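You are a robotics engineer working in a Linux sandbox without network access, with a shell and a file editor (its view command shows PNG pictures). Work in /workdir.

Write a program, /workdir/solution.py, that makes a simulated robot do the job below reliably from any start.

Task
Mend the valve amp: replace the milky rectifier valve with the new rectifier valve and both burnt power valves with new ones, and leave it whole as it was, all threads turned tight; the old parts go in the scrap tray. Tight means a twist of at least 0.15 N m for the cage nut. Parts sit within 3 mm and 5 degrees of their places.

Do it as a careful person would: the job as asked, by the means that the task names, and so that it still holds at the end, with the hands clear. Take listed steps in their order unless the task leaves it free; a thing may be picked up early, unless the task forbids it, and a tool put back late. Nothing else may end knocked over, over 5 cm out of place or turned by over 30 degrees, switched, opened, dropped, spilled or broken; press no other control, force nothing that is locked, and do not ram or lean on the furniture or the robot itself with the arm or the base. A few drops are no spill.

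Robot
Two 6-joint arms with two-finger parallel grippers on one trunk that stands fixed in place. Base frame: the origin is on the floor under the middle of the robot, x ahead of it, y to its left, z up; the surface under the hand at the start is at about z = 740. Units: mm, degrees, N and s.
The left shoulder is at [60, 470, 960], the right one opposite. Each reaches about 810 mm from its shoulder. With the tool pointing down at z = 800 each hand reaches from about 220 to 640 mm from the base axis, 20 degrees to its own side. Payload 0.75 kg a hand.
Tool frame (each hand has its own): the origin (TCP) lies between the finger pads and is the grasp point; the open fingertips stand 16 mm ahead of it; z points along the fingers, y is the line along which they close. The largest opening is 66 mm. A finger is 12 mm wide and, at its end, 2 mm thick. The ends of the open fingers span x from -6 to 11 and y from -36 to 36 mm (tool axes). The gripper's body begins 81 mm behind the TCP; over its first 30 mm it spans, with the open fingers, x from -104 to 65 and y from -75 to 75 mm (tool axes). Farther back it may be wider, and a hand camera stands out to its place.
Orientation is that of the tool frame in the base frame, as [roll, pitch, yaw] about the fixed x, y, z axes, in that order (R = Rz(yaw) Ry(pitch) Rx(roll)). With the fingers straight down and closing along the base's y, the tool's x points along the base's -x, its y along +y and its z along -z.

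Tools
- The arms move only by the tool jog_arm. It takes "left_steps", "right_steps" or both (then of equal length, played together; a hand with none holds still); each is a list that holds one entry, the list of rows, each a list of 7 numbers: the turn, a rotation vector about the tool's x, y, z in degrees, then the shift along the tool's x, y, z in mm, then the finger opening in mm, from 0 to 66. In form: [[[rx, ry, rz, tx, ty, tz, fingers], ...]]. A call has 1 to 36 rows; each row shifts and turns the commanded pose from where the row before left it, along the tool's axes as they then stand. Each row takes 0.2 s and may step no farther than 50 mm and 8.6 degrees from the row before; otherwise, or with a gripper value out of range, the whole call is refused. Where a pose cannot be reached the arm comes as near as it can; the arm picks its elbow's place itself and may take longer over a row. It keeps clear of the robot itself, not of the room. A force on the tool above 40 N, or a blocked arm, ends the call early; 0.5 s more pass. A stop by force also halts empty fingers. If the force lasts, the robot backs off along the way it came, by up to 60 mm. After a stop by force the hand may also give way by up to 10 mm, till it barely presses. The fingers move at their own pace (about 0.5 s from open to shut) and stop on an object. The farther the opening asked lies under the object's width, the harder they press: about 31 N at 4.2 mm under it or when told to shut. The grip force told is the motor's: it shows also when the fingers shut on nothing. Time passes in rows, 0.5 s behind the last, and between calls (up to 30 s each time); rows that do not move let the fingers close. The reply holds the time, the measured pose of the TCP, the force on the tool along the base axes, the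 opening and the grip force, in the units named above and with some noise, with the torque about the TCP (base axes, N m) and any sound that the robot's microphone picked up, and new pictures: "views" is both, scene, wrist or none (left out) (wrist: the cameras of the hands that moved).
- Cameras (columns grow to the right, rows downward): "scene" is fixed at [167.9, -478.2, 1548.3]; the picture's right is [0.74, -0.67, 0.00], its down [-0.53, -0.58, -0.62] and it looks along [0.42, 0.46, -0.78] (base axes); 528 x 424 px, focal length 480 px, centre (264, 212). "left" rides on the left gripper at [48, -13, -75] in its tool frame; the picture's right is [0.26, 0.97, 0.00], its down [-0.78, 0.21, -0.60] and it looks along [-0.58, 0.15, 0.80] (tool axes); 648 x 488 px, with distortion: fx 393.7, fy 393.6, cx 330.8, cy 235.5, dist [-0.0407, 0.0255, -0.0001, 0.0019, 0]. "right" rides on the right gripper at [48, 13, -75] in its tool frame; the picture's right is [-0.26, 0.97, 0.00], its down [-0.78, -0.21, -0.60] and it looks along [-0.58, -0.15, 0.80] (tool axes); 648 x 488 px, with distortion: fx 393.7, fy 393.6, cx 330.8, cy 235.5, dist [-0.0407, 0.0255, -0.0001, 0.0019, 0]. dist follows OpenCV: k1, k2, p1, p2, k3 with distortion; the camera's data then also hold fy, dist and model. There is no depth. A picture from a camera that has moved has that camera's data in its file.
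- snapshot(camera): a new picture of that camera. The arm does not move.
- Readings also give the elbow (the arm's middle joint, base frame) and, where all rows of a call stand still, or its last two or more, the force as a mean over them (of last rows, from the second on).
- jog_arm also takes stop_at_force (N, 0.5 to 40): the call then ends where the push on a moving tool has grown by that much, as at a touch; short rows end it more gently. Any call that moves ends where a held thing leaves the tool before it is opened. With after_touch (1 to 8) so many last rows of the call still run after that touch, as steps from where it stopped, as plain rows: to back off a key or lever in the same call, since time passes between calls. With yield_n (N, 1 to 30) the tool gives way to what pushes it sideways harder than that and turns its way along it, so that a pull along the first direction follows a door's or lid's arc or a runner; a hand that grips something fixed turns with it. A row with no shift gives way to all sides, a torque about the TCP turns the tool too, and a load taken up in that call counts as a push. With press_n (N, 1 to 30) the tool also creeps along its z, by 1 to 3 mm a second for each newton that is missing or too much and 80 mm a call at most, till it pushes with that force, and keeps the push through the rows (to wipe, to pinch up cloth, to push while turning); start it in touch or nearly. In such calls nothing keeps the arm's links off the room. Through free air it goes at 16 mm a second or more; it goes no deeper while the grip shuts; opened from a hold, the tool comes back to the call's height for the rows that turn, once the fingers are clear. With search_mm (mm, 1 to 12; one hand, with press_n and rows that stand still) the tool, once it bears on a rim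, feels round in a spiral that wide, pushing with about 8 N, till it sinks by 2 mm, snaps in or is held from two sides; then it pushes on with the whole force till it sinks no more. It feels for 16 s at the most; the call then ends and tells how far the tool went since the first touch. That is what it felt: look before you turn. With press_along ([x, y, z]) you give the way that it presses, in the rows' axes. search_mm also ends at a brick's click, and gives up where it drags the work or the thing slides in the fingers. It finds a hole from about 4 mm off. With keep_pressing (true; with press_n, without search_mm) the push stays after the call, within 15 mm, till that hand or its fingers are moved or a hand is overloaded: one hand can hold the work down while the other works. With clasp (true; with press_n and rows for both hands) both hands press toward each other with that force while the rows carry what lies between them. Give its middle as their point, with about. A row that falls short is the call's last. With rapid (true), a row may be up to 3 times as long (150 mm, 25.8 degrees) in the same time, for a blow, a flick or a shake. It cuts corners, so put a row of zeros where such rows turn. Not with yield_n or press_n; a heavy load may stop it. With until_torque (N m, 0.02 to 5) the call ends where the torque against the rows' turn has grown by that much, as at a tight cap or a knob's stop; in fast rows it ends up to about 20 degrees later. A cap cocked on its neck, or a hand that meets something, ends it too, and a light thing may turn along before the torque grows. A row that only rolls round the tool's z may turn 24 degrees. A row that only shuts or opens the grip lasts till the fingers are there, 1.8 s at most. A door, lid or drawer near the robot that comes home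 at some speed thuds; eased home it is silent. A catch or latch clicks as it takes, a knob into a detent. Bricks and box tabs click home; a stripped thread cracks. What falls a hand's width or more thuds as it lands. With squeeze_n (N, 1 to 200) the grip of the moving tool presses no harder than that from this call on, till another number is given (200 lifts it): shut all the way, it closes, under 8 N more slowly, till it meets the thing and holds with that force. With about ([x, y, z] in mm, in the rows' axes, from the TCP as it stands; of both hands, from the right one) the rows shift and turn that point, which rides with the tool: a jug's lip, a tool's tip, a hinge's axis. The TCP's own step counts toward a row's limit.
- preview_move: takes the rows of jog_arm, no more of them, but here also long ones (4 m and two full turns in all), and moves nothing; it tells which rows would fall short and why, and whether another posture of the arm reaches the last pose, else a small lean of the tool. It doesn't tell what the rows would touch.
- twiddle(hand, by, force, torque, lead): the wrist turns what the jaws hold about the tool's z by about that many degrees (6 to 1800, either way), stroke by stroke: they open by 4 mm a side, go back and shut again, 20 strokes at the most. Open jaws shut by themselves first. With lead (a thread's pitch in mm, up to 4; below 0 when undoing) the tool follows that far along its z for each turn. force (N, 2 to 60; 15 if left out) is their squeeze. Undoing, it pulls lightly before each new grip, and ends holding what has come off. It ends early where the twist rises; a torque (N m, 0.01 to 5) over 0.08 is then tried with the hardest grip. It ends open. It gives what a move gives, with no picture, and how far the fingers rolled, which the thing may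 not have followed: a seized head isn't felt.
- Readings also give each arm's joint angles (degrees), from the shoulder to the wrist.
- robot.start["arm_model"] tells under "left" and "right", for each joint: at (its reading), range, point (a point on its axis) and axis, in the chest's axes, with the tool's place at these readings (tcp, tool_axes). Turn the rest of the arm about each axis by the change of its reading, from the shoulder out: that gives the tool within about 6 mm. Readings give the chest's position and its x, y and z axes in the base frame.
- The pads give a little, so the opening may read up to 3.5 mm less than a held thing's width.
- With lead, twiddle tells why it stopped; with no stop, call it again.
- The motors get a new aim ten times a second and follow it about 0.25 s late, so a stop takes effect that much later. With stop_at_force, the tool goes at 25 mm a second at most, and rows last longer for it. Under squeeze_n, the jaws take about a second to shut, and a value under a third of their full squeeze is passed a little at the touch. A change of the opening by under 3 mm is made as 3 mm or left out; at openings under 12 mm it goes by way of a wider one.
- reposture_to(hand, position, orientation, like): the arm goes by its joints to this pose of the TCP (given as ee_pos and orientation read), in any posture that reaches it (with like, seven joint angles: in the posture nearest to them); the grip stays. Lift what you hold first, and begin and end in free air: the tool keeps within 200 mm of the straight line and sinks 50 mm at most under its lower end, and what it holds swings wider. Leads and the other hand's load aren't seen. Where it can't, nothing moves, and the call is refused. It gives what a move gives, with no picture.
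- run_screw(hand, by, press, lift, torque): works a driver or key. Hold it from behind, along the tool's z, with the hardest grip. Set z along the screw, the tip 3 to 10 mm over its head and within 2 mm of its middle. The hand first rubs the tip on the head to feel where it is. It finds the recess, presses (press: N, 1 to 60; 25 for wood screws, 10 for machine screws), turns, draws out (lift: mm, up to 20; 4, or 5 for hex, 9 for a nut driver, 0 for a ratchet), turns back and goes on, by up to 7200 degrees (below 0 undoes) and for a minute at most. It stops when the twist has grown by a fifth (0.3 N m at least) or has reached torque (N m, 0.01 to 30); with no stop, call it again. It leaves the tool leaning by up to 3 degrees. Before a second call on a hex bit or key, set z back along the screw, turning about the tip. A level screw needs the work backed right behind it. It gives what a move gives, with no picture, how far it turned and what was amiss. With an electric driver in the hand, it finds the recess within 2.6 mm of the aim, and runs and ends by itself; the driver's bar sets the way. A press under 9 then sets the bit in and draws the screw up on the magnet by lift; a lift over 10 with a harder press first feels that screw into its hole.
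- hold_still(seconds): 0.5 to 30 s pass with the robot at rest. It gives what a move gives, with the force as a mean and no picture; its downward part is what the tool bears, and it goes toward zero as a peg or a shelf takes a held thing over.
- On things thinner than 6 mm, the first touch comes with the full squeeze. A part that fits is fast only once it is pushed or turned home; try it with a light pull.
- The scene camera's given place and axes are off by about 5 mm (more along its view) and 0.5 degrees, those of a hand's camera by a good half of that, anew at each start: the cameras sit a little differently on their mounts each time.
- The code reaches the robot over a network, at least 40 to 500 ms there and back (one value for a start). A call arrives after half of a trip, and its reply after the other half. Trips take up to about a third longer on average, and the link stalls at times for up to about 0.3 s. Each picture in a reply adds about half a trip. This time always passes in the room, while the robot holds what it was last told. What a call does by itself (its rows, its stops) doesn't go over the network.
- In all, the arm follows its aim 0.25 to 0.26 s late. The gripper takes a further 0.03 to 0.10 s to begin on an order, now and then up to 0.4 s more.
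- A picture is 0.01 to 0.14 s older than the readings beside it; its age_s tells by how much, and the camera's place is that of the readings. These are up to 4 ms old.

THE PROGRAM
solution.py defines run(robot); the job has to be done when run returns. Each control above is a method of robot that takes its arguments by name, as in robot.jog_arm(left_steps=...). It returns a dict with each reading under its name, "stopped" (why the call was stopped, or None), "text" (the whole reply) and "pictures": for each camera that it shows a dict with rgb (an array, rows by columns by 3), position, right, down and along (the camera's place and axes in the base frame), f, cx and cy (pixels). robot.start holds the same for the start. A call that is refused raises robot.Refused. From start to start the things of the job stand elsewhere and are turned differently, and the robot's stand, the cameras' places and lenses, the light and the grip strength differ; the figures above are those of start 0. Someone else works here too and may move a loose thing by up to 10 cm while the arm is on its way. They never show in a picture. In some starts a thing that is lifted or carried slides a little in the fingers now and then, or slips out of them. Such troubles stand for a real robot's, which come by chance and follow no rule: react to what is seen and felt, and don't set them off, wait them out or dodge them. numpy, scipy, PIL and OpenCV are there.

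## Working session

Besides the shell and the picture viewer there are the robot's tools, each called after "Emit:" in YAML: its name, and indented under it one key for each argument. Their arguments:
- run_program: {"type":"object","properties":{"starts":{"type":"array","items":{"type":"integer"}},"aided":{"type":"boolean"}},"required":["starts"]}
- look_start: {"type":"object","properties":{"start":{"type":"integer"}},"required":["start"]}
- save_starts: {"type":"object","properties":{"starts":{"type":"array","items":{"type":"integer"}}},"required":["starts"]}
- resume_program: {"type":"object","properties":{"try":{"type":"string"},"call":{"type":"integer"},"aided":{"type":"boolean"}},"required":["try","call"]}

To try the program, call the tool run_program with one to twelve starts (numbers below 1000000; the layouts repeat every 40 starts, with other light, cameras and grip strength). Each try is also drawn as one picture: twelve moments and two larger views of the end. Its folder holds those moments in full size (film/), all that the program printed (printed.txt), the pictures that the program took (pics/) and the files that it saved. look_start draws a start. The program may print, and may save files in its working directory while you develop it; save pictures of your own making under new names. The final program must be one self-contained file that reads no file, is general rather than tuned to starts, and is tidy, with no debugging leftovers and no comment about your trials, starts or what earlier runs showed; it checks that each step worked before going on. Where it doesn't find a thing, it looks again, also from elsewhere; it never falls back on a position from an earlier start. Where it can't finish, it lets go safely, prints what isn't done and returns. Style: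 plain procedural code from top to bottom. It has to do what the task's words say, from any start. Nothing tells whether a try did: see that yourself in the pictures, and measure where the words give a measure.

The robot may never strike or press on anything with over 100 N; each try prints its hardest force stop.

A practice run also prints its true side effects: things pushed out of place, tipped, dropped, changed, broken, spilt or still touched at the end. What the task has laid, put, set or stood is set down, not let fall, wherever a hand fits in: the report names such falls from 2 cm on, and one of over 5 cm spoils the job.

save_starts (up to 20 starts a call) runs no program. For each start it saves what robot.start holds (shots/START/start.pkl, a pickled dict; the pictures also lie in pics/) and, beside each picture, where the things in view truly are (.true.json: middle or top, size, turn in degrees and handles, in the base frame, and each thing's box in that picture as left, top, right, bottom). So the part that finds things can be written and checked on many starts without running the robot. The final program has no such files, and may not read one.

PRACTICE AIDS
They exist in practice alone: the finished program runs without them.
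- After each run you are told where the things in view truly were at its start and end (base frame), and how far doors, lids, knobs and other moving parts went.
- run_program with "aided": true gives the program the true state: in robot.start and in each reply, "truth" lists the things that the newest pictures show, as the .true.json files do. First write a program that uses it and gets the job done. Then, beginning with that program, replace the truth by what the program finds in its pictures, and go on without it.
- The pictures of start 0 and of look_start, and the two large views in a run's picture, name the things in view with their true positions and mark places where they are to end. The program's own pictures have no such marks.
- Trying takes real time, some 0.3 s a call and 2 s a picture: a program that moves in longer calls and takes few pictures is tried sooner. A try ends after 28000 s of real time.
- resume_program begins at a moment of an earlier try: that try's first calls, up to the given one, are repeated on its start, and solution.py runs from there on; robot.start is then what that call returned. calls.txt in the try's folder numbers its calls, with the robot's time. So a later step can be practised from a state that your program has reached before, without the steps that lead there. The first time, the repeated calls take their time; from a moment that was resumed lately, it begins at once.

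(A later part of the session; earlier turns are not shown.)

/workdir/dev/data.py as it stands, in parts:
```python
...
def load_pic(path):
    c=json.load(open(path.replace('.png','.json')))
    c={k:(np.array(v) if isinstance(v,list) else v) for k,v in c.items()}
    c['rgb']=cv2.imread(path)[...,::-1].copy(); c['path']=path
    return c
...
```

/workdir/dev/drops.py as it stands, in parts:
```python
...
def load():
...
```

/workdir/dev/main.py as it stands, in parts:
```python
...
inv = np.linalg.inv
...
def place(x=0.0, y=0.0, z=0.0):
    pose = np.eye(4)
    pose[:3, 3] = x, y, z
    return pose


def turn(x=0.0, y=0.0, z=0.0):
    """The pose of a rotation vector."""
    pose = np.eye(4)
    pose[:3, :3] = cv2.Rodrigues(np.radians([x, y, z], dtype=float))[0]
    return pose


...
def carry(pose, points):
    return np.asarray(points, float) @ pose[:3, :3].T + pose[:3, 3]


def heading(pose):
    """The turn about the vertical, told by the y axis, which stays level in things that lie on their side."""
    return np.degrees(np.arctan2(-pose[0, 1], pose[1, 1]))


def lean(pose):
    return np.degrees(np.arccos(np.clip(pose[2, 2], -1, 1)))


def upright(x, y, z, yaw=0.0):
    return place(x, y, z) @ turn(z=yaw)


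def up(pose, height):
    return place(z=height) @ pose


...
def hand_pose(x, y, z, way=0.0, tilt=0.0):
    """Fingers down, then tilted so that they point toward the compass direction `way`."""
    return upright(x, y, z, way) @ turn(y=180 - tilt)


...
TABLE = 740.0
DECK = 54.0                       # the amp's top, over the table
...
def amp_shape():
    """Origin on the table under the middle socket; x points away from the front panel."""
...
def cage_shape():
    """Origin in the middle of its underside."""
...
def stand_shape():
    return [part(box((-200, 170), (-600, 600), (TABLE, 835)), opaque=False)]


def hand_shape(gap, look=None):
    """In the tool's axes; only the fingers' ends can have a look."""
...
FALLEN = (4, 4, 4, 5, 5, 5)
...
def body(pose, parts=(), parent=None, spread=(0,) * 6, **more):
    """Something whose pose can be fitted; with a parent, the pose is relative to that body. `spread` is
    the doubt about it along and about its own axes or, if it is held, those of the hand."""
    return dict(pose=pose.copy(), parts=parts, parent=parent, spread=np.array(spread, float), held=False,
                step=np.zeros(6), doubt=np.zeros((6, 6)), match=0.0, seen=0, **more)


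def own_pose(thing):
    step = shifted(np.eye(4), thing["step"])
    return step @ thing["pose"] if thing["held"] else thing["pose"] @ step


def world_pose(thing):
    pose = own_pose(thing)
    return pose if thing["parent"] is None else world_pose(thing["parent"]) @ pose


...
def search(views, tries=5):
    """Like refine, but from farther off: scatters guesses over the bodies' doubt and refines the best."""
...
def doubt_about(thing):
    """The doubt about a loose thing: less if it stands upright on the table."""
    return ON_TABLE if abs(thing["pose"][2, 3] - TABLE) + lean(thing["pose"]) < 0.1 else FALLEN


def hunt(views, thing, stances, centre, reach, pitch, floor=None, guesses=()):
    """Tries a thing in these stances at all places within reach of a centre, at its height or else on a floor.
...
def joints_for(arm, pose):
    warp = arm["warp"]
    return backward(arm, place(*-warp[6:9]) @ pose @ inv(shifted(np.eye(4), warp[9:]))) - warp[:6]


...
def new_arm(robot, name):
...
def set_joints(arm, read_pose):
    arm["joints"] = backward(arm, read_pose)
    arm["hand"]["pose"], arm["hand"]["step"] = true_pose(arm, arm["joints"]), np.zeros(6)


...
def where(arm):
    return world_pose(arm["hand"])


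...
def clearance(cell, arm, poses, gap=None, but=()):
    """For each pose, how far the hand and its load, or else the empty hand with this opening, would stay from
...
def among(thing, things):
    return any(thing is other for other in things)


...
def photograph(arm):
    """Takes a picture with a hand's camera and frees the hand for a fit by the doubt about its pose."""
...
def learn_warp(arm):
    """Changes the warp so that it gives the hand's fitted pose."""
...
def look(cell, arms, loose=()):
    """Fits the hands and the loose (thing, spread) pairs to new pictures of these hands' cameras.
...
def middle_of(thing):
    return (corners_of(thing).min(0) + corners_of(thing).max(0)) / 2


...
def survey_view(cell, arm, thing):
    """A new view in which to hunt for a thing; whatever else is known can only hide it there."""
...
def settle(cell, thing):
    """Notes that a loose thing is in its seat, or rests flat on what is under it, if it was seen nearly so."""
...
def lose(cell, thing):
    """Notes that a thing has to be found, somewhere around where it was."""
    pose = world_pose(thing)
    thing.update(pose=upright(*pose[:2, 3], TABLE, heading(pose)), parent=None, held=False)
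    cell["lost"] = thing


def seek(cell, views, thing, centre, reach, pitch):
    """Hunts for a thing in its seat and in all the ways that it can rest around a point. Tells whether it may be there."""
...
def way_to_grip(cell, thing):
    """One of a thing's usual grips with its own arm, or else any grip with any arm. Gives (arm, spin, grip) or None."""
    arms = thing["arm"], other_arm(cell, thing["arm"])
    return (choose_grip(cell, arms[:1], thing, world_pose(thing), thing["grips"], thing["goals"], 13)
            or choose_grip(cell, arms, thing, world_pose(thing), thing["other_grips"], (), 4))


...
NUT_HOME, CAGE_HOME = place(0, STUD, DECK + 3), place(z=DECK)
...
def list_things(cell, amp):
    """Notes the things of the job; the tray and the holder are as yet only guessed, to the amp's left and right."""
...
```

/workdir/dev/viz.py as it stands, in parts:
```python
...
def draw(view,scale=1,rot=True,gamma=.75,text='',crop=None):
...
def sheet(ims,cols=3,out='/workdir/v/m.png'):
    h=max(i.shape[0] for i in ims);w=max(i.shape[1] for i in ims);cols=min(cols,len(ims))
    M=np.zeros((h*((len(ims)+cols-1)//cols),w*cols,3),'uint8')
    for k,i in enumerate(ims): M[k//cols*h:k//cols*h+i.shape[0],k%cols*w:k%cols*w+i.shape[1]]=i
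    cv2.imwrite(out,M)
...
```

View /workdir/v/m.png

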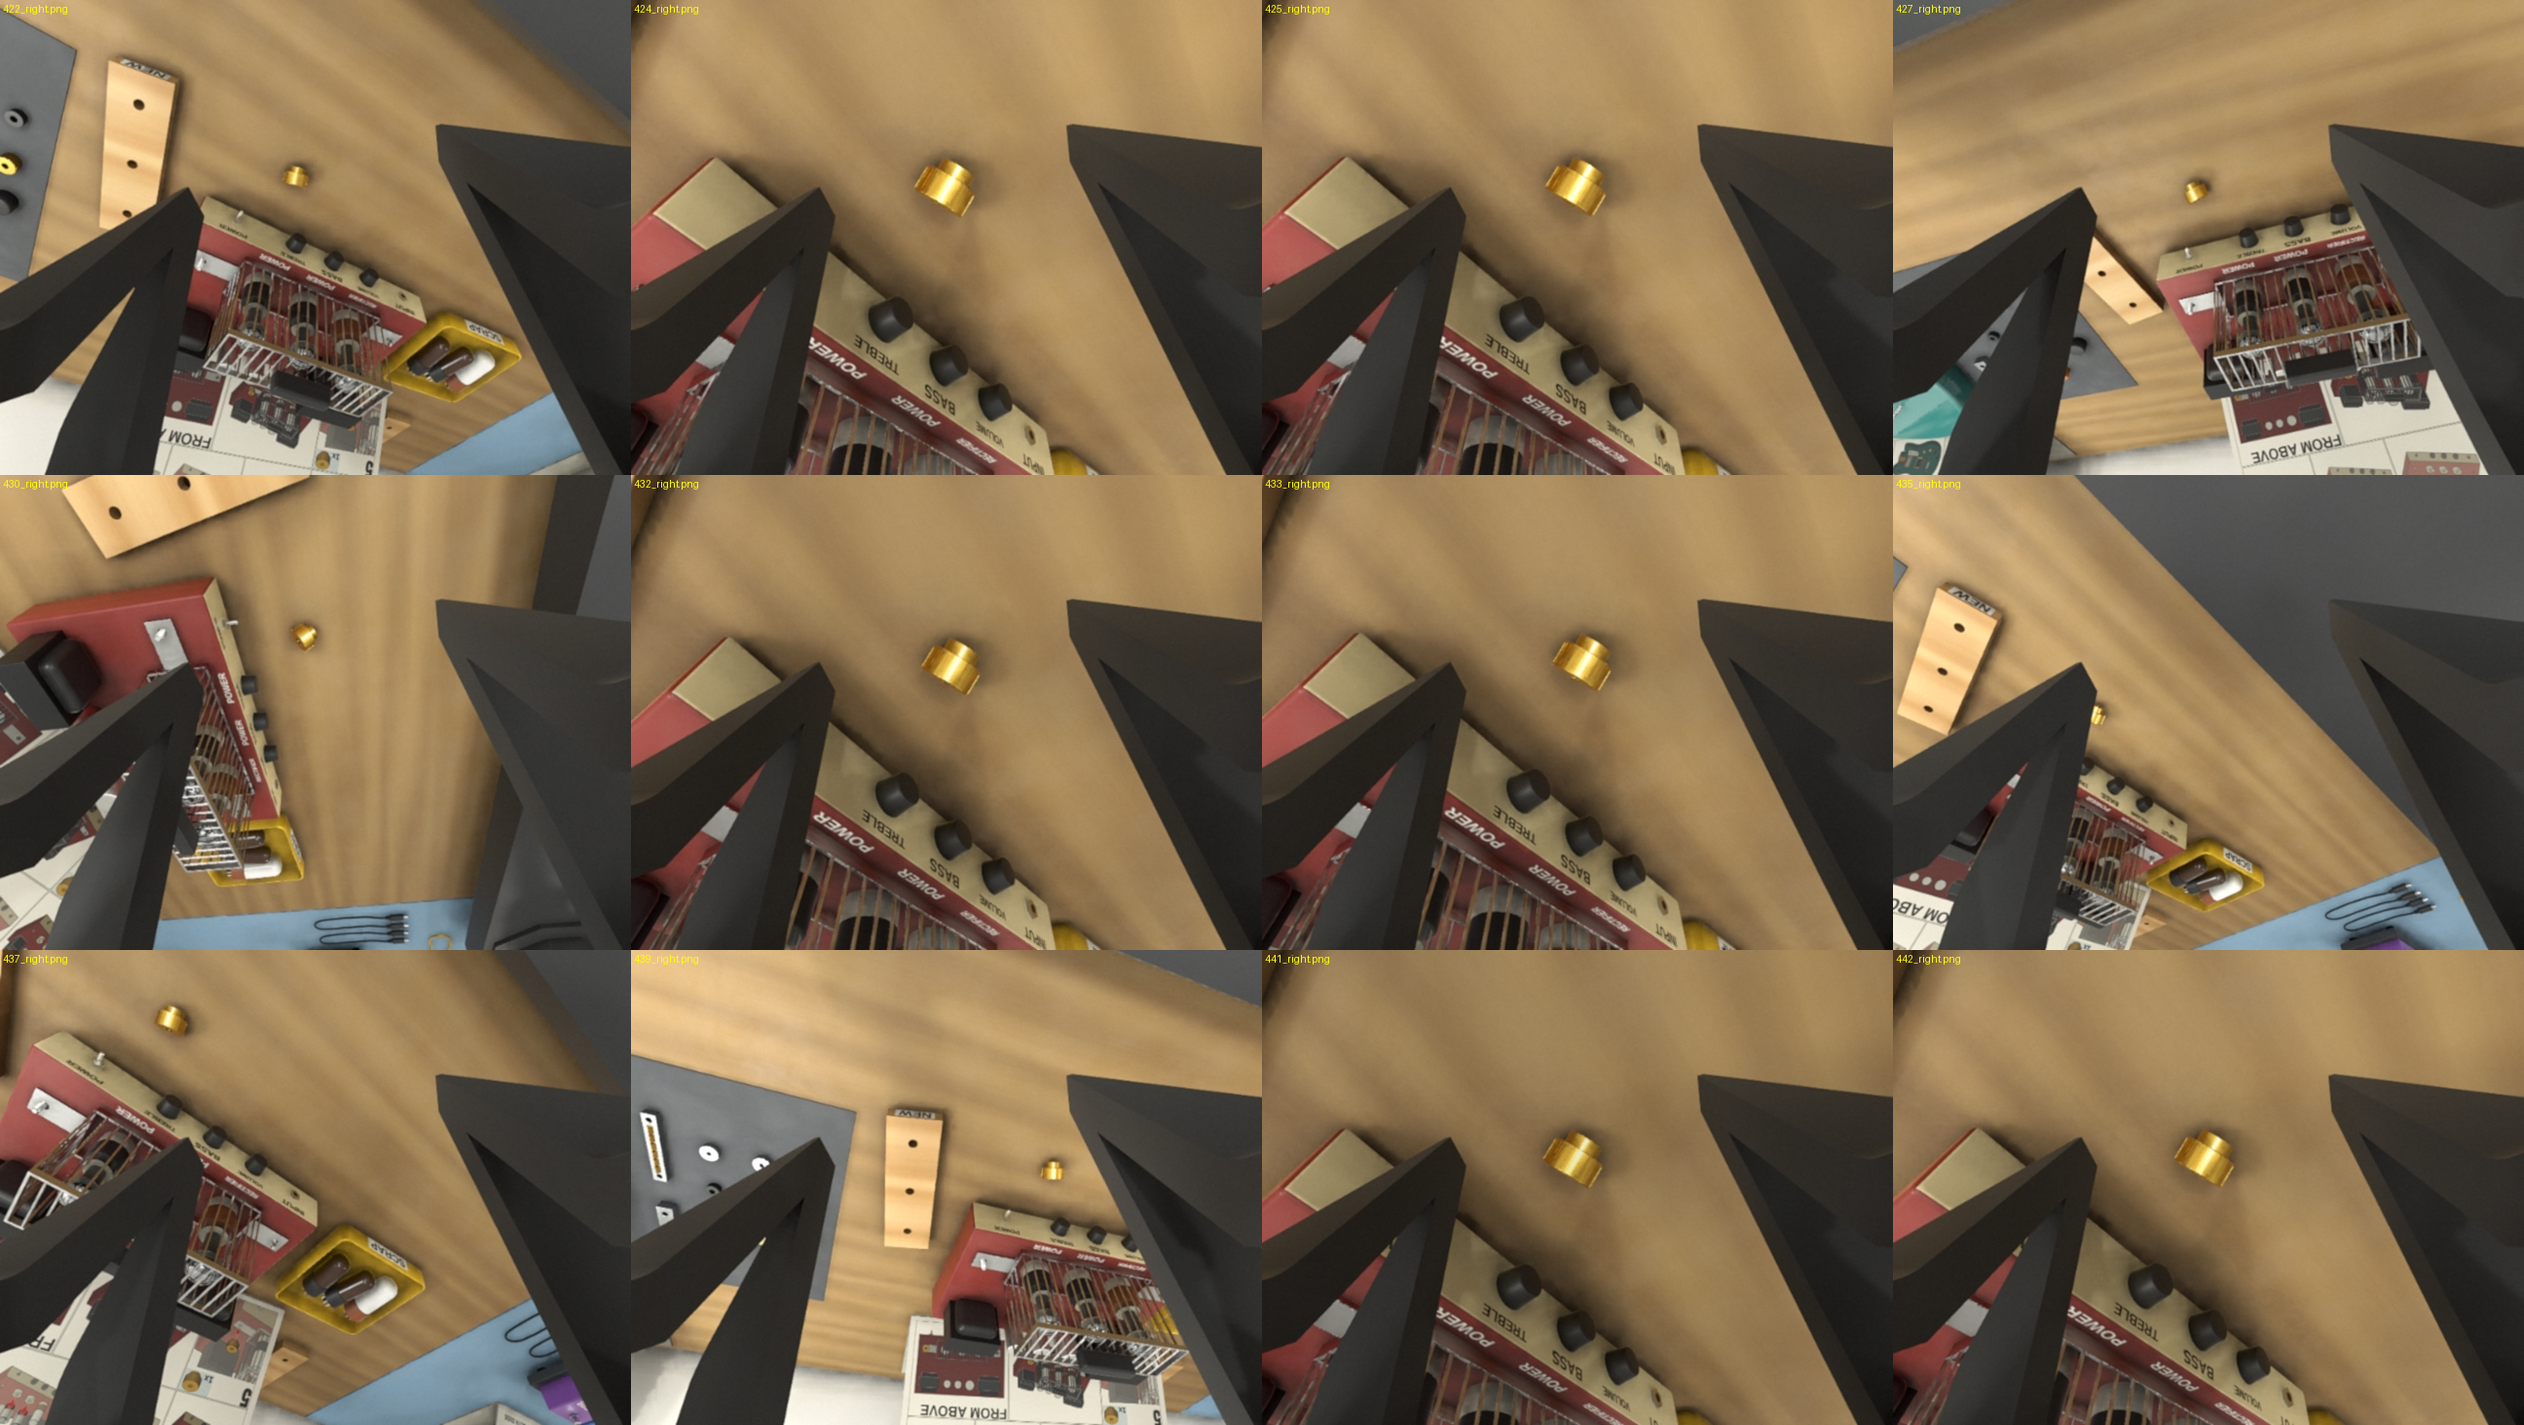

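```bash
cd /workdir; cat dev/replay_amp.py; cat dev/nutset.py; cat dev/seektest.py; cat dev/viz.py; cat dev/zoom.py
```

```text
"""replays the first amp hunt of recorded runs"""
import sys,glob,os,time,pickle; sys.path.insert(0,'/workdir/dev')
import main as m; from main import *
from data import load_pic
import viz
np.set_printoptions(precision=1,suppress=True,linewidth=200)
S0=pickle.load(open('/workdir/shots/0/start.pkl','rb'))
def cases():
    out=[]
    for d in sorted(glob.glob('/workdir/runs/0[45]*')):
        n=int(os.path.basename(d)[:3])
        if n not in (44,45,47,53,54): continue
        for name in 'left','right':
            f=sorted(glob.glob(f'{d}/pics/*_{name}.png'))
            if len(f)>4: out.append((d,name,f[:5]))
    return out
def setup(d,name,f):
    class R: pass
    r=R(); r.start=S0
    arm=new_arm(r,name)
    key=f'/tmp/cal_{os.path.basename(d)}_{name}.pkl'
    if os.path.exists(key): arm['camera']['pose']=pickle.load(open(key,'rb'))
    else:
        shots=[(load_pic(p),g) for p,g in zip(f[:4],(66,20,42,66))]
        camera = body(arm["told_mount"], spread=[3.5] * 3 + [0.4] * 3)
        fingers = [body(np.eye(4), hand_shape(gap, (-1, 0, -2))) for _, gap in shots]
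        search([(picture, camera, [pair]) for (picture, _), pair in zip(shots, fingers)], 8)
        arm["camera"]["pose"] = own_pose(camera); pickle.dump(arm['camera']['pose'],open(key,'wb'))
    picture=load_pic(f[4])
    arm['hand']['parts']=hand_shape(66)
    set_joints(arm, camera_pose(picture) @ inv(arm["told_mount"]))
    return arm,picture
def base(arm,picture):
    amp = body(np.eye(4), amp_shape())
    cage = body(place(z=DECK), cage_shape(), amp)
    arm["hand"]["spread"] = np.array([6, 6, 6, 3, 3, 1.0])
    stances = [turn(z=yaw) for yaw in range(-30, 31, 4)]
    views=[(picture, arm["camera"], [arm["hand"], amp, cage])]
    hunt(views, amp, stances, (520, 0, TABLE), 170, 10)
    return views,amp,cage
def tell(arm,amp,cage): return f"{amp['match']:.2f}/{amp['seen']} {cage['match']:.2f} both {share_matched([amp,cage]):.2f} {own_pose(amp)[:2,3]} {heading(own_pose(amp)):.0f} h{arm['hand']['step']}"
if __name__=='__main__':
    for d,name,f in cases()[int(sys.argv[1])::int(sys.argv[2])]:
        t=time.time()
        arm,picture=setup(d,name,f)
        views,amp,cage=base(arm,picture)
        print('x',os.path.basename(d),name[0],tell(arm,amp,cage),f'{time.time()-t:.0f}s',flush=True)
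"""nut views from hooked runs -> dev/nutset.pkl (paths only)"""
import sys,pickle,glob,json,numpy as np; sys.path.insert(0,'/workdir/dev')
import main as m
from PIL import Image
def views_of(run):
    obs=pickle.load(open(f'/workdir/runs/{run}/obs.pkl','rb')); files=[f for f in sorted(glob.glob(f'/workdir/runs/{run}/pics/*.png')) if 'scene' not in f]
    need=sum(len(o['arms']) for o in obs); files=files[-need:]; out=[]
    if len(files)<need: return []
    for o in obs:
        for n,a in o['arms'].items():
            f=files.pop(0)
            if n not in f: return []
            out.append(dict(run=run,call=o['call'],caller=o['caller'],ok=o['ok'],file=f,cam=a['pose']@a['mount'],arm=n,hand=a['pose'],gap=a['gap'],things=o['things'],hands=o['hands']))
    return out
def pic(v):
    p=json.load(open(v['file'][:-4]+'.json')); p['dist']=np.array(p['dist']); p['rgb']=np.array(Image.open(v['file']).convert('RGB')); return p
SH=dict(amp=m.amp_shape,cage=m.cage_shape,tray=m.tray_shape,holder=m.holder_shape)
def others(v,blank=True):
    T=[m.body(P,SH[k]()) for k,P in v['things'].items() if k in SH]+[m.body(v['hand'],m.hand_shape(v['gap']))]
    for t in T:
        if blank: t['parts']=[dict(s,looks=(None,None)) for s in t['parts']]
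    return T
if __name__=='__main__':
    out=[]
    for d in sorted(glob.glob('/workdir/runs/03[589]*')+glob.glob('/workdir/runs/04*')):
        V=views_of(d.split('/')[-1]); print(d,len(V)); out+=V
    pickle.dump(out,open('/workdir/dev/nutset.pkl','wb'))
import sys,time,pickle; sys.path.insert(0,'/workdir/dev')
import drops, viz, main as m; from main import *
def shape_of(n):
    if n[:3] in('old','new'): return valve_shape(KINDS[int(n[3])],n[:3]=='new')
    return getattr(m,n+'_shape')()
def mid(n): return (0,0,KINDS[int(n[3])]['height']/2) if n[:3] in('old','new') else (0,0,9 if n=='nut' else 60)
T=pickle.load(open('/workdir/dev/truefit3.pkl','rb'))
D=drops.load()
def scene(r):
    things=dict(r['things'])
    for o in D:
        if o['file'][:12]==r['file'][:12] and o['file']<r['file']: things[o['name']]=T[o['file']]
    for k in range(3):
        n=f'old{k}'
        if n not in things and n!=r['name']:
            c=[t for tl in r['truth'] for t in tl if drops.WORD[n] in t['name'] and abs(t['centre'][0]-537)<12 and abs(t['centre'][1]-230-38*(1-k))<14]
            if c: things[n]=r['W']@place(*c[0]['centre'])@turn(z=c[0]['yaw']+90)@turn(y=93)@inv(place(*mid(n)))
    return [body(p,[dict(s,looks=(None,None)) for s in shape_of(k)],name=k) for k,p in things.items() if k not in('left','right','?')]
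def test(r,count,sp):
    n=r['name']; known=scene(r)
    for v in r['views']: v['picture']=dict(v['picture'])
    cell=dict(left=dict(hand=None),right=dict(hand=None),things=[]); amp=body(r['amp'])
    cell['left']['side']=1; m.list_things(cell,amp)
    thing=cell[n] if n in cell else cell[n[:3]][int(n[3])]
    cell['holder']['pose']=r['things']['holder']
    thing.update(pose=upright(*r['at'][:2,3],TABLE,heading(r['at'])),parent=None); cell['things']=known+[thing]
    views=[(v['picture'],body(v['camera'],spread=(sp,sp,sp,0,0,0)),[thing,body(v['hand'],hand_shape(v['gap']))]+known) for v in r['views']][:count]
    if n[:3] in('old','new'):
        for p,c,t in views: mask(p,c,t[1:])
    t=time.time(); ok=seek(cell,views,thing,thing['pose'][:3,3]+(0,0,30),140,5)
    P=inv(r['W'])@own_pose(thing); e=carry(P,mid(n))-r['t']['centre']
    ang=np.degrees(np.arccos(np.clip(own_pose(thing)[:3,2]@T[r['file']][:3,2],-1,1)))
    d=norm(np.array(r['t']['centre'][:2])-carry(inv(r['W']),r['at'][:3,3])[:2])
    return views,f"| d{d:.0f} err {norm(e):.0f}/{ang:.0f} {share_matched([thing]):.2f}/{thing['seen']} {time.time()-t:.0f}s "+('' if norm(e)<8 and ang<14 else 'BAD')+('' if ok else ' no')
if __name__=='__main__':
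    for r in D[int(sys.argv[1])::int(sys.argv[2])]:
        if len(sys.argv)>3 and not any(w in r['file']+r['name'] for w in sys.argv[3:]): continue
        out=[]
        for count,sp in ((1,1.5),(3,1.5)):
            views,txt=test(r,count,sp); out.append(txt)
        print(r['file'],r['name'],r['t']['tilt'],*out,flush=True); key=r['file'].replace('/','_')[:-4]
        viz.sheet([viz.draw(v,text=key) for v in views],3,f'/tmp/fit_{key}.png')
        for v in r['views']: v['picture']=None
import main as m, cv2, numpy as np
from data import load_run, load_pic, rgb, rundir
def draw(view,scale=1,rot=True,gamma=.75,text='',crop=None):
    pic,cam,things=view
    im=((pic['rgb'][...,::-1]/255.)**gamma*255).astype('uint8')
    im=cv2.resize(im,None,fx=scale,fy=scale,interpolation=cv2.INTER_CUBIC)
    for rim in m.outlines(pic,cam,things,4.0 if scale<2 else 3.):
        m.find_edges(rim,2); ok=rim['clear']*(abs(m.misfit(rim))<1.2)>.3
        for p,o in zip(m.rim_pixels(rim),ok):
            cv2.circle(im,tuple(int(a) for a in np.rint(((p+.5)*scale-.5)*16)),16,(0,255,0) if o else (255,0,255),-1,cv2.LINE_AA,4)
    if crop is not None:
        c=m.project(pic,m.carry(m.inv(m.world_pose(cam)),np.array(crop[0],float)))*scale; w=crop[1]
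        im=cv2.getRectSubPix(im,(w,w),(float(round(c[0])),float(round(c[1]))))
    if rot and 'dist' in pic: im=im[::-1,::-1].copy()
    cv2.putText(im,text,(4,14),0,.5,(0,255,255),1,cv2.LINE_AA)
    return im
def sheet(ims,cols=3,out='/workdir/v/m.png'):
    h=max(i.shape[0] for i in ims);w=max(i.shape[1] for i in ims);cols=min(cols,len(ims))
    M=np.zeros((h*((len(ims)+cols-1)//cols),w*cols,3),'uint8')
    for k,i in enumerate(ims): M[k//cols*h:k//cols*h+i.shape[0],k%cols*w:k%cols*w+i.shape[1]]=i
    cv2.imwrite(out,M)
def pic_of(r,h):
    p=dict(r['pictures'][h]); 
    if 'rgb' not in p: p['rgb']=rgb(p)
    return p
def read(r,h):
    P=m.place(*r[h+'_ee_pos']); P[:3,:3]=m.Rotation.from_euler('xyz',r[h+'_orientation'],degrees=True).as_matrix(); return P
def fitdims(make,dims,names,rounds=(4,3,2,2),sig=3.):
    """make(dims) sets the parts of all bodies and returns the views; fits named dims and all free poses"""
    for reach in rounds:
        views=make(dims); free=m.moving_parts(views)
        rims=[r for v in views for r in m.outlines(*v,4.)]
        for r in rims: m.find_edges(r,reach)
        # which part and which weights each point belongs to
        for r in rims:
            own=[]
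            for P in r['points']: own.append(None)
            A=np.concatenate([s['points'][s['ends'][:,0]] for s in r['thing']['parts']]);B=np.concatenate([s['points'][s['ends'][:,1]] for s in r['thing']['parts']])
            off=np.cumsum([0]+[len(s['points']) for s in r['thing']['parts']])
            E=np.concatenate([s['ends']+o for s,o in zip(r['thing']['parts'],off)])
            D=B-A;L=(D*D).sum(1)+1e-12
            t=np.clip(((r['points'][:,None]-A)*D).sum(2)/L,0,1)
            d=np.linalg.norm(r['points'][:,None]-A-t[...,None]*D,axis=2);k=d.argmin(1)
            r['ij']=E[k];r['t']=t[np.arange(len(k)),k][:,None]
        def setpts():
            for r in rims:
                P=np.concatenate([s['points'] for s in r['thing']['parts']])
                r['points']=P[r['ij'][:,0]]*(1-r['t'])+P[r['ij'][:,1]]*r['t']
        meas=lambda: np.concatenate([m.misfit(r) for r in rims])
        e=meas(); cols=[]
        offs=np.cumsum([0]+[len(r['points']) for r in rims])
        def dep(t,b):
            while t is not None:
                if t is b: return True
                t=t['parent']
            return False
        for b,a in free:
            b['step'][a]+=.01; c=np.zeros(len(e))
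            for r,o,o2 in zip(rims,offs,offs[1:]):
                if dep(r['camera'],b) or dep(r['thing'],b): c[o:o2]=(m.misfit(r)-e[o:o2])*b['spread'][a]/.01
            b['step'][a]-=.01; cols.append(c)
        for n in names:
            d=dict(dims);d[n]+=.02;make(d);setpts();cols.append((meas()-e)/.02*sig)
        make(dims);setpts()
        J=np.array(cols).T;clear=np.concatenate([r['clear'] for r in rims])
        known=np.r_[[b['step'][a]/b['spread'][a] for b,a in free],np.zeros(len(names))];x=np.zeros(J.shape[1])
        for sc in reach*np.array([.6,.4,.3,.25,.25,.25]):
            w=clear/(1+((e+J@x)/sc)**2)**2;H=J.T*w@J+np.eye(len(x));x=-np.linalg.solve(H,J.T@(w*e)+known)
        for (b,a),v in zip(free,x): b['step'][a]+=v*b['spread'][a]
        for n,v in zip(names,x[len(free):]): dims[n]+=v*sig
        sd=np.sqrt(np.diag(np.linalg.inv(H)))[len(free):]*sig
        res=e+J@x
    print('inl',(clear*(abs(res)<1.2)).sum()/len(e),'mad',np.median(abs(res[clear>.5])))
    print(', '.join(f'{n}={dims[n]:.2f}({s:.2f})' for n,s in zip(names,sd)))
    return make(dims)
import sys,pickle,glob,json,cv2,numpy as np; sys.path.insert(0,'/workdir/dev')
import main as m, viz
from PIL import Image
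def views_of(run):
    """(call, picture, camera pose, obs) of all single-arm looks of a hooked run"""
    obs=pickle.load(open(f'/workdir/runs/{run}/obs.pkl','rb')); files=[f for f in sorted(glob.glob(f'/workdir/runs/{run}/pics/*.png')) if 'scene' not in f]
    pics=[]
    for f in files:
        p=json.load(open(f[:-4]+'.json')); p['file']=f; p['dist']=np.array(p['dist']); pics.append(p)
    need=sum(len(o['arms']) for o in obs); pics=pics[-need:]; out=[]
    for o in obs:
        for n,a in o['arms'].items():
            p=pics.pop(0); assert n in p['file'],(n,p['file'],o['call']); p['rgb']=np.array(Image.open(p['file']).convert('RGB'))
            out.append((o['call'],p,a['pose']@a['mount'],o,a))
    return out
def crop(p,cam,point,mm=24,size=380):
    c=m.carry(m.inv(cam),point); uv=m.project(p,c); w=int(2*mm*p['f']/c[2])
    return cv2.resize(cv2.getRectSubPix(p['rgb'][...,::-1].copy(),(w,w),(float(uv[0]),float(uv[1]))),(size,size),interpolation=cv2.INTER_CUBIC)[::-1,::-1].copy()
if __name__=='__main__':
    V=views_of(sys.argv[1]); P=np.array(sys.argv[2:5],float); calls=list(map(int,sys.argv[5:]))
    viz.sheet([crop(p,cam,P) for c,p,cam,o,a in V if c in calls],4)
```

```bash
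cd /workdir; cat > dev/replay.py <<'E'
"""offline cell for recorded pictures of unhooked runs"""
import sys,glob,os,time,pickle; sys.path.insert(0,'/workdir/dev')
import main as m; from main import *
from data import load_pic
import viz
np.set_printoptions(precision=1,suppress=True,linewidth=200)
S0=pickle.load(open('/workdir/shots/0/start.pkl','rb'))
class R:
    start=S0; file=None
    def snapshot(s,camera): return dict(pictures={camera:load_pic(s.file)})
def files(run,name): return sorted(glob.glob(f'/workdir/runs/{run}/pics/*_{name}.png'))
def build(run,names=('right',)):
    r=R(); left,right=new_arm(r,'left'),new_arm(r,'right')
    cell=dict(left=left,right=right,lost=None,things=[left['hand'],right['hand'],body(np.eye(4),stand_shape())])
    amp=body(upright(501,-50,TABLE),amp_shape(),name='amp'); list_things(cell,amp)
    for a in left,right: set_joints(a,hand_pose(320,300*a['side'],1020,-30*a['side'],10))
    for name in names:
        arm=cell[name]; f=files(run,name); key=f'/tmp/rp_{run}_{name}.pkl'
        if not os.path.exists(key):
            shots=[(load_pic(p),g) for p,g in zip(f[:4],(66,20,42,66))]
            camera=body(arm["told_mount"],spread=[2.6]*3+[0.3]*3)
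            fingers=[body(np.eye(4),hand_shape(gap,(-1,0,-2))) for _,gap in shots]
            search([(p,camera,[pair]) for (p,_),pair in zip(shots,fingers)],8)
            arm['camera']['pose']=own_pose(camera)
            r.file=f[4]; picture=photograph(arm)
            a=body(np.eye(4),amp_shape()); c=body(place(z=DECK),cage_shape(),a)
            arm["hand"]["spread"]=np.array([12,12,12,.5,.5,.5])
            hunt([(picture,arm["camera"],[arm["hand"],a,c])],a,[turn(z=y)@turn(y=t) for y in range(-30,31,5) for t in(-3,3)],(520,0,TABLE),170,10)
            hand=inv(own_pose(a))@where(arm); fix(arm['hand'],False); arm['hand']['pose']=amp['pose']@hand; learn_warp(arm)
            for p in f[5:8]: r.file=p; look(cell,[arm])
            pickle.dump((arm['camera']['pose'],arm['warp'],arm['doubt'],arm['learned']),open(key,'wb'))
        arm['camera']['pose'],arm['warp'],arm['doubt'],arm['learned']=pickle.load(open(key,'rb'))
    return r,cell
def at(r,run,n,name='right'): r.file=f'/workdir/runs/{run}/pics/{n:03d}_{name}.png'
V={}
_refine=m.refine
def refine(views,*a,**k):
    V['views']=views; return _refine(views,*a,**k)
m.refine=refine
def told(t):
    P=world_pose(t); return f"{carry(P,middle_of(t))} {heading(P):.0f}/{lean(P):.0f} {t['match']:.2f}/{t['seen']}"
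E
cat > /tmp/r163.py <<'E'
import sys; sys.path.insert(0,'/workdir/dev')
from replay import *
run='066_start163'
r,cell=build(run); R_=cell['right']; nut=cell['nut']; amp=cell['amp']
cell['holder']['pose']=upright(456,-275,TABLE,11); cell['tray']['pose']=upright(536,224,TABLE)
cell['things']=[t for t in cell['things'] if not among(t,cell['old']+cell['new'])]
nut['pose']=upright(375,-110,TABLE); nut['parent']=None
ims=[]
_fix=m.fix
def fix(t,keep=True):
    if t is nut and V.get('save'):
        ims.append(viz.draw(V['views'][0],4,False,1,f"{V['save']} {told(nut)}",(carry(world_pose(nut),middle_of(nut)),440))); print(V['save'],told(nut),'amp',round(amp['match'],2),amp['seen'],keep)
    _fix(t,keep)
m.fix=fix
for a,b,c in (422,424,425),(430,432,433),(439,441,442):
    nut['pose']=upright(375,-110,TABLE)
    V['save']=None; at(r,run,a); v=survey_view(cell,R_,nut); V['save']=a; ok=seek(cell,[v],nut,np.array([375,-110,770.]),140,5)
    V['save']=None; at(r,run,b); v2=survey_view(cell,R_,nut); V['save']=b; ok=seek(cell,[v2,v],nut,carry(nut['pose'],middle_of(nut)),15,3)
    V['save']=c; at(r,run,c); print(look(cell,[R_],[(nut,doubt_about(nut))]))
viz.sheet(ims,3)
E
OMP_NUM_THREADS=1 python3 /tmp/r163.py
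```

```text
422 [ 384.9 -128.9  752.1] 70/90 0.37/41 amp 0.94 183 True
424 [ 386.1 -129.1  751.4] 70/89 0.39/133 amp 0.99 209 True
425 [ 391.  -124.8  738.9] 68/98 0.43/92 amp 0.99 210 False
False
430 [ 385.1 -125.7  748.6] 0/180 0.53/52 amp 0.92 219 True
432 [ 386.1 -127.3  751.7] -89/91 0.47/130 amp 0.98 209 True
433 [ 391.  -121.9  740.7] -86/84 0.41/90 amp 0.99 213 False
False
439 [ 388.1 -126.5  747.1] -0/179 0.58/45 amp 0.95 176 True
441 [ 387.7 -129.5  752.7] -71/88 0.46/123 amp 0.94 194 True
442 [ 387.3 -129.6  752.4] -75/85 0.47/88 amp 0.94 195 False
False
```

View /workdir/v/m.png

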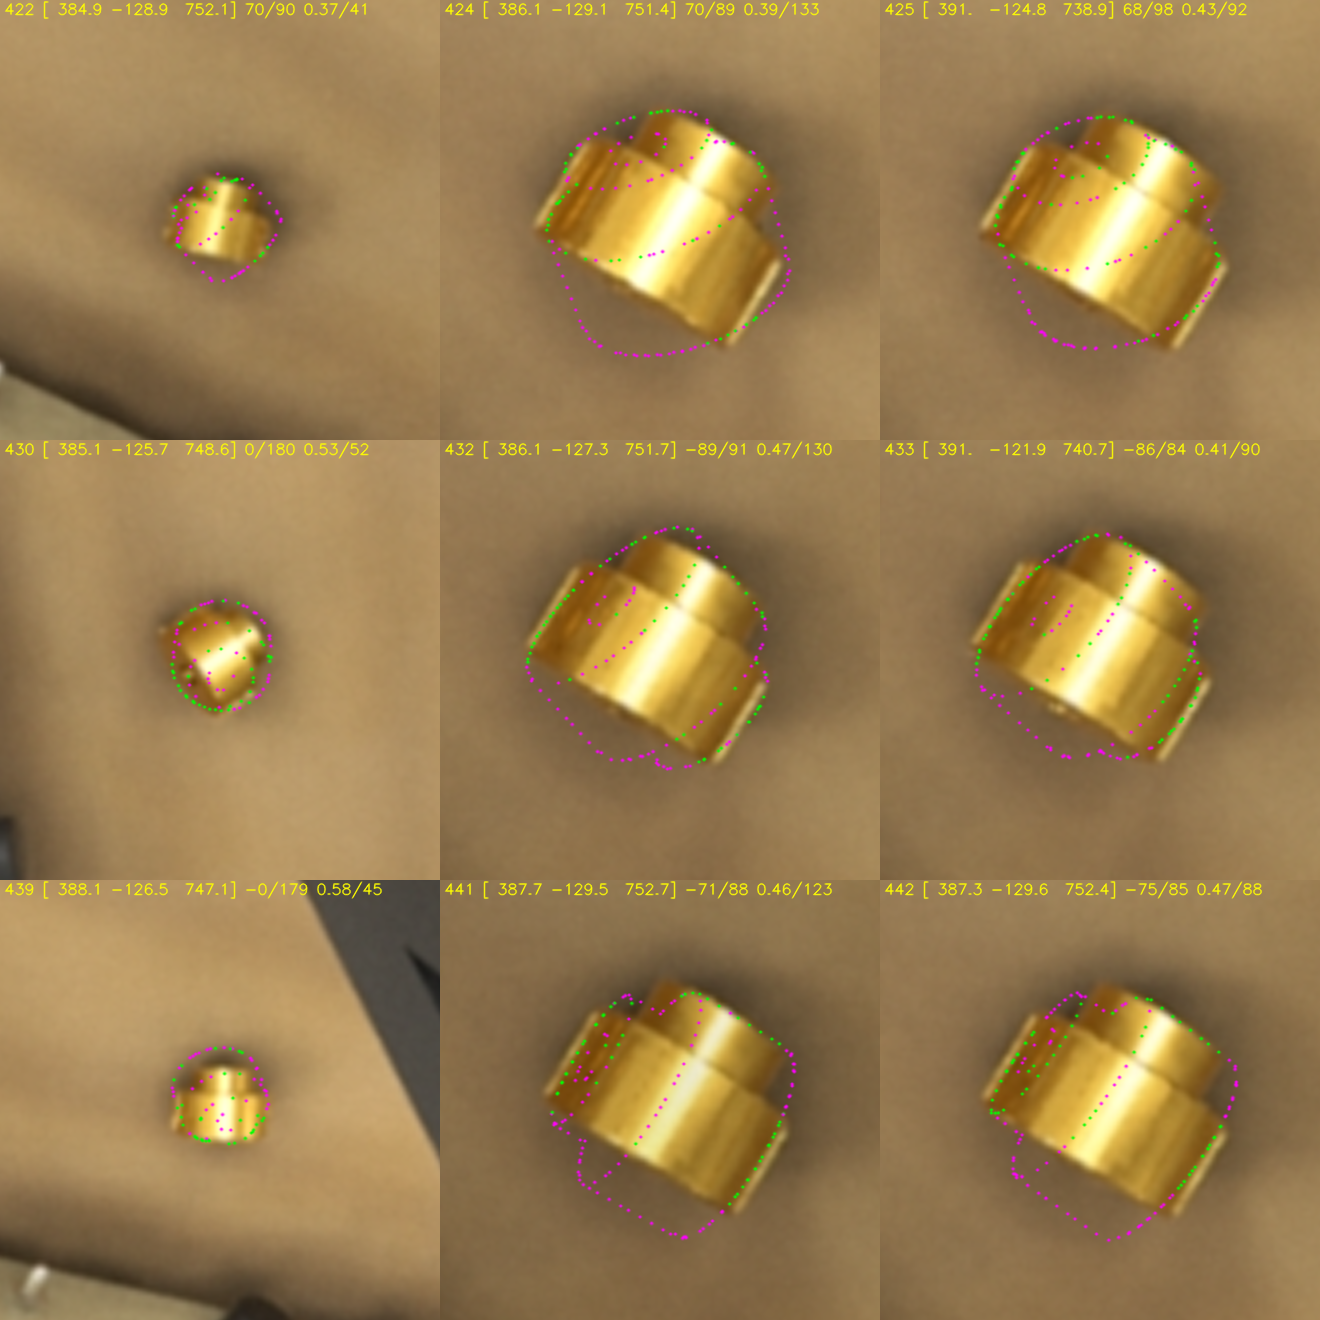

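```bash
cd /workdir; cat > /tmp/r162.py <<'E'
import sys; sys.path.insert(0,'/workdir/dev')
from replay import *
run='066_start162'
r,cell=build(run); R_=cell['right']; nut=cell['nut']; amp=cell['amp']
cell['holder']['pose']=upright(466,-304,TABLE,5); cell['tray']['pose']=upright(537,230,TABLE)
ims=[]
_fix=m.fix
def fix(t,keep=True):
    if t is nut and V.get('save'):
        ims.append(viz.draw(V['views'][0],3,False,1,f"{V['save']} {told(nut)}",(carry(world_pose(nut),middle_of(nut)),440))); print(V['save'],told(nut),'amp',round(amp['match'],2),amp['seen'],keep,'step',nut['step'])
    _fix(t,keep)
m.fix=fix
for p in 45,47: at(r,run,p); look(cell,[R_])
lose(cell,nut)
V['save']=None; at(r,run,130); v=survey_view(cell,R_,nut); V['save']=130; ok=seek(cell,[v],nut,np.array([501,-174,770.]),140,5)
V['save']=None; at(r,run,132); v2=survey_view(cell,R_,nut); V['save']=132; ok=seek(cell,[v2,v],nut,carry(nut['pose'],middle_of(nut)),15,3)
V['save']=133; at(r,run,133); print(look(cell,[R_],[(nut,doubt_about(nut))])); settle(cell,nut); print('settled',told(nut),nut['parent'] is not None)
a,spin,grip=way_to_grip(cell,nut); nut['pose']=nut['pose']@turn(z=spin); G=world_pose(nut)@grip; print('grip',spin,G[:3,2],G[:3,0],joints_for(R_,G),clearance(cell,R_,[G],34,[nut]))
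for p in 136,139:
    V['save']=p; at(r,run,p); R_['hand']['parts']=hand_shape(66 if p==136 else 34); print(look(cell,[R_],[(nut,doubt_about(nut))]))
    H=where(R_); print('hand',H[:3,3],np.round(H[:3,2],2).tolist(),np.round(H[:3,0],2).tolist(),R_['joints'],clearance(cell,R_,[H,H@place(z=35)],34,[nut]))
viz.sheet(ims,3)
E
OMP_NUM_THREADS=1 python3 /tmp/r162.py
for d in runs/*; do if grep -qE "left the tool|slipped out" $d/printed.txt 2>/dev/null && ! grep -q "INJECT DROP" $d/trace.txt 2>/dev/null; then echo "$d: $(grep -hE -B0 'left the tool|slipped out' $d/printed.txt | cut -c1-70 | tr '\n' ' ') $(grep -hE 'left the tool' $d/trace.txt 2>/dev/null | grep -v Trouble | cut -c1-75)"; fi; done
```

```text
130 [ 506.1 -171.9  809.1] -0/2 0.74/47 amp 0.84 234 True step [ 4.8  2.   3.1 -0.8  1.9 -0. ]
132 [ 506.7 -170.6  808.4] 30/89 0.65/130 amp 0.8 153 True step [ 0.6 -1.8 -0.3 -0.1 -1.  -0. ]
133 [ 506.  -170.3  808.8] 31/89 0.57/86 amp 0.85 145 True step [-0.4  0.4 -0.5 -1.  -0.1  0. ]
True
settled [ 506.  -170.3  808.9] 31/90 0.57/86 False
grip 30 [-0.3  0.4 -0.9] [-0.4  0.7  0.5] [22.3 51.  61.4 30.9 76.6 69.7] [2.5]
136 [ 507.  -173.3  823.8] 25/71 0.50/109 amp 0.78 129 False step [-10.7   5.3   0.1   4.2 -24.   -5.8]
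False
hand [ 529.  -207.   873.9] [-0.26, 0.43, -0.86] [-0.44, 0.74, 0.51] [18.5 48.5 54.4 29.9 87.  71.3] [30.  19.7]
139 [ 505.7 -168.4  808.9] 11/120 0.45/135 amp 0.88 141 False step [ -2.2   5.2   2.1  22.4  23.1 -10.8]
False
hand [ 503.7 -205.6  847.3] [0.2, 0.81, -0.55] [-0.84, 0.43, 0.33] [ 14.   33.9 102.7  82.7  50.3 -13.3] [ 2.2 -4.1]
runs/026_start3: main.Trouble: the right arm was stopped: stopped in row 1 (right hand)  [460 1087s]  r 1  [ 504.3 -170.3  814.5] F [-1.3 -0.3 -0.6] Tz 0.01 gap 22.
runs/035_start7: [89] Trouble: the right arm was stopped: stopped in row 5 (right hand)  [89 277s] travel<set_aside r 21  [ 502.9 -174.8  961.4] F [-0.9 -0.2 -2.3] 
runs/038_start0: [91] Trouble: the right arm was stopped: stopped in row 17 (right hand  [91 303s] travel<set_aside r 21  [ 374.4 -111.4  817.9] F [-0.7  0.   1.9] 
runs/038_start18: [116] Trouble: the right arm was stopped: stopped in row 6 (right hand  [116 332s] move<set_aside r 7  [270.1 -52.4 877.9] F [0.2 0.3 0.7] Tz 0.03 
runs/043_start68: [121] Trouble: the right arm was stopped: stopped in row 22 (right han [148] Trouble: the right arm was stopped: stopped in row 7 (right hand  [121 410s] travel<put_down r 24  [273.7 -51.1 911.8] F [1.  0.9 2.2] Tz 0.0
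[148 486s] travel<put_down r 10  [273.9 -51.1 902.9] F [ 0.4  0.3 -2. ] Tz 
runs/043_start78: [122] Trouble: the right arm was stopped: stopped in row 5 (right hand  [122 369s] move<lift r 8  [496.6 -42.  935.2] F [-1.2 -0.3 -2.1] Tz -0.04 g
runs/044_start104: Trouble: the right arm was stopped: stopped in row 4 (right hand): the  
runs/045_start117: [365] Trouble: the right arm was stopped: stopped in row 7 (right hand [413] Trouble: the right arm was stopped: stopped in row 28 (right han  [365 857s] move<lift r 8  [ 371.3 -106.1  802.6] F [-0.3  0.5 -3. ] Tz 0.0 
[413 963s] travel<put_down r 36  [ 368.5 -113.6  828.8] F [-0.2  0.9  2. ] 
runs/061_start151: Trouble: the right arm was stopped: stopped in row 15 (right hand): th  
runs/066_start162: Trouble: the right arm was stopped: stopped in row 8 (right hand): the  
runs/066_start163: Trouble: the right arm was stopped: stopped in row 5 (right hand): the  
```

View /workdir/v/m.png

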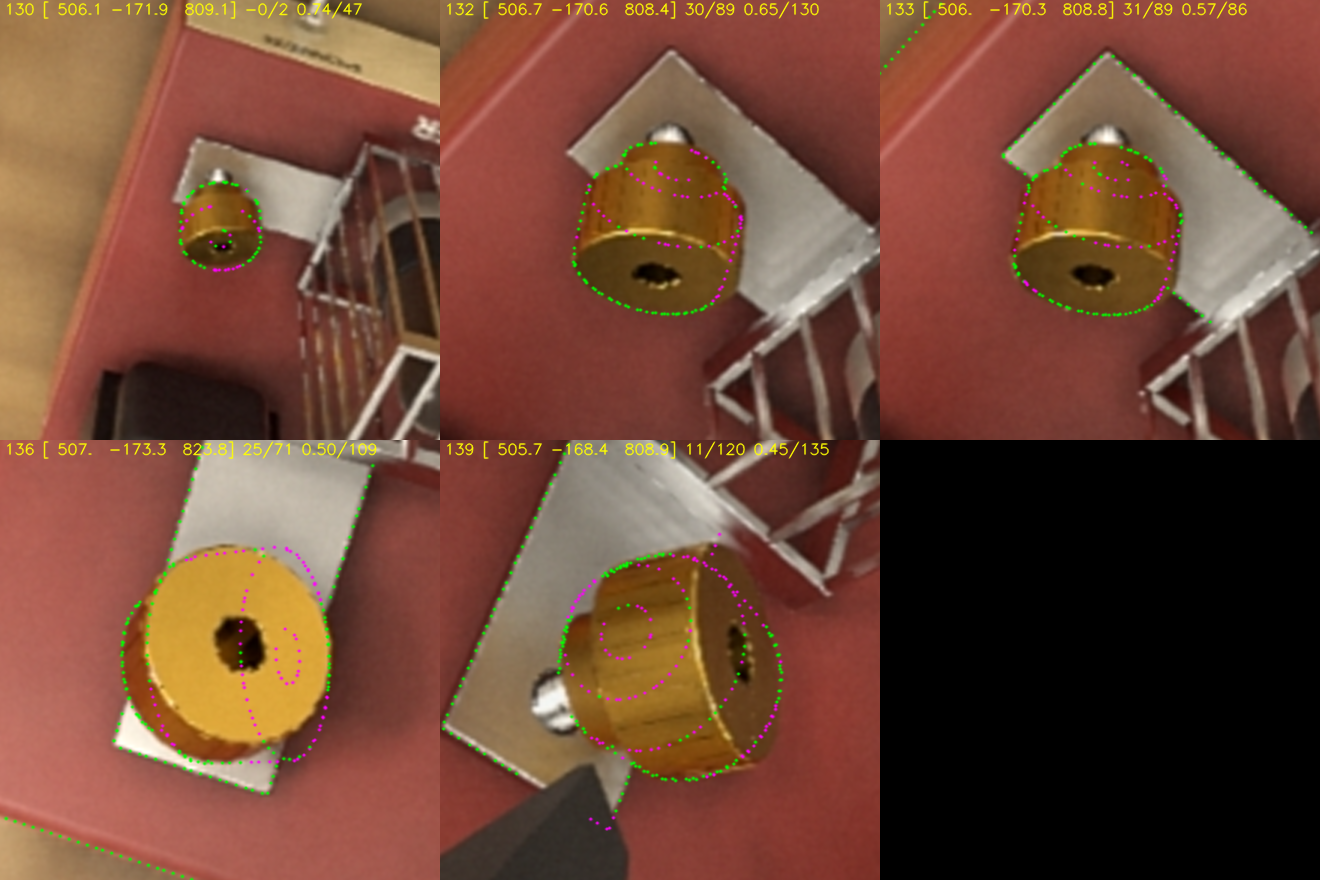

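```bash
cd /workdir; cat > /tmp/r162b.py <<'E'
import sys; sys.path.insert(0,'/workdir/dev')
from replay import *
run='066_start162'
r,cell=build(run); R_=cell['right']; nut=cell['nut']; amp=cell['amp']
cell['holder']['pose']=upright(466,-304,TABLE,5); cell['tray']['pose']=upright(537,230,TABLE)
for p in 45,47: at(r,run,p); look(cell,[R_])
lose(cell,nut); vs=[]
for p in 130,132,136,149:
    at(r,run,p); vs.append(survey_view(cell,R_,nut))
ims=[]
for z in 0,4,8,12:
  for use in vs[:2],vs:
    nut['pose']=amp['pose']@up(NUT_HOME,z); nut['spread']=np.array(FALLEN,float); nut['step']=np.zeros(6)
    for v in vs: v[1]['step']=np.zeros(6)
    search(use,3); print(z,len(use),told(nut),[v[1]['step'][:3] for v in use])
for v in vs:
    s=nut['spread']; nut['spread']=np.zeros(6); refine([v],(2,)); 
    ims.append(viz.draw(v,3,False,1,told(nut),(carry(world_pose(nut),middle_of(nut)),440)))
viz.sheet(ims,4)
E
OMP_NUM_THREADS=1 python3 /tmp/r162b.py
```

```text
0 2 [ 506.1 -171.1  808.9] 0/3 0.61/136 [array([ 0.4, -0.6, -0.1]), array([-0.4, -0.4, -0.2])]
0 4 [ 505.8 -170.4  808.6] -1/6 0.57/332 [array([ 0.7, -0.5, -0.1]), array([-0.1, -0.3,  0. ]), array([-0.4,  1.4,  0.1]), array([0.2, 0.2, 0.6])]
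4 2 [ 505.1 -171.8  811.4] 0/1 0.57/138 [array([ 0.2, -0.4, -0.1]), array([-0.2, -0.3, -0.2])]
4 4 [ 505.7 -170.5  809.2] -1/6 0.57/332 [array([ 0.8, -0.4, -0.1]), array([-0.3, -0.2, -0.1]), array([-0.7,  1.5,  0. ]), array([0.4, 0.4, 0.6])]
8 2 [ 504.  -172.5  814.2] -0/1 0.52/139 [array([-0.1, -0.1, -0. ]), array([ 0.2, -0.2, -0.2])]
8 4 [ 505.5 -170.6  809.9] -1/6 0.57/335 [array([ 0.5, -0.2, -0.1]), array([-0.1, -0.1,  0. ]), array([-1. ,  1.5,  0. ]), array([0.6, 0.6, 0.5])]
12 2 [ 502.3 -173.7  815.9] -0/3 0.51/143 [array([-0.5, -0.3, -0.1]), array([ 0.4,  0.6, -0.1])]
12 4 [ 505.  -172.1  812.5] -0/3 0.52/348 [array([-0.1, -0. , -0. ]), array([-0.4, -0.2,  0. ]), array([-1.1,  0.8,  0.3]), array([1.1, 1. , 0.5])]
```

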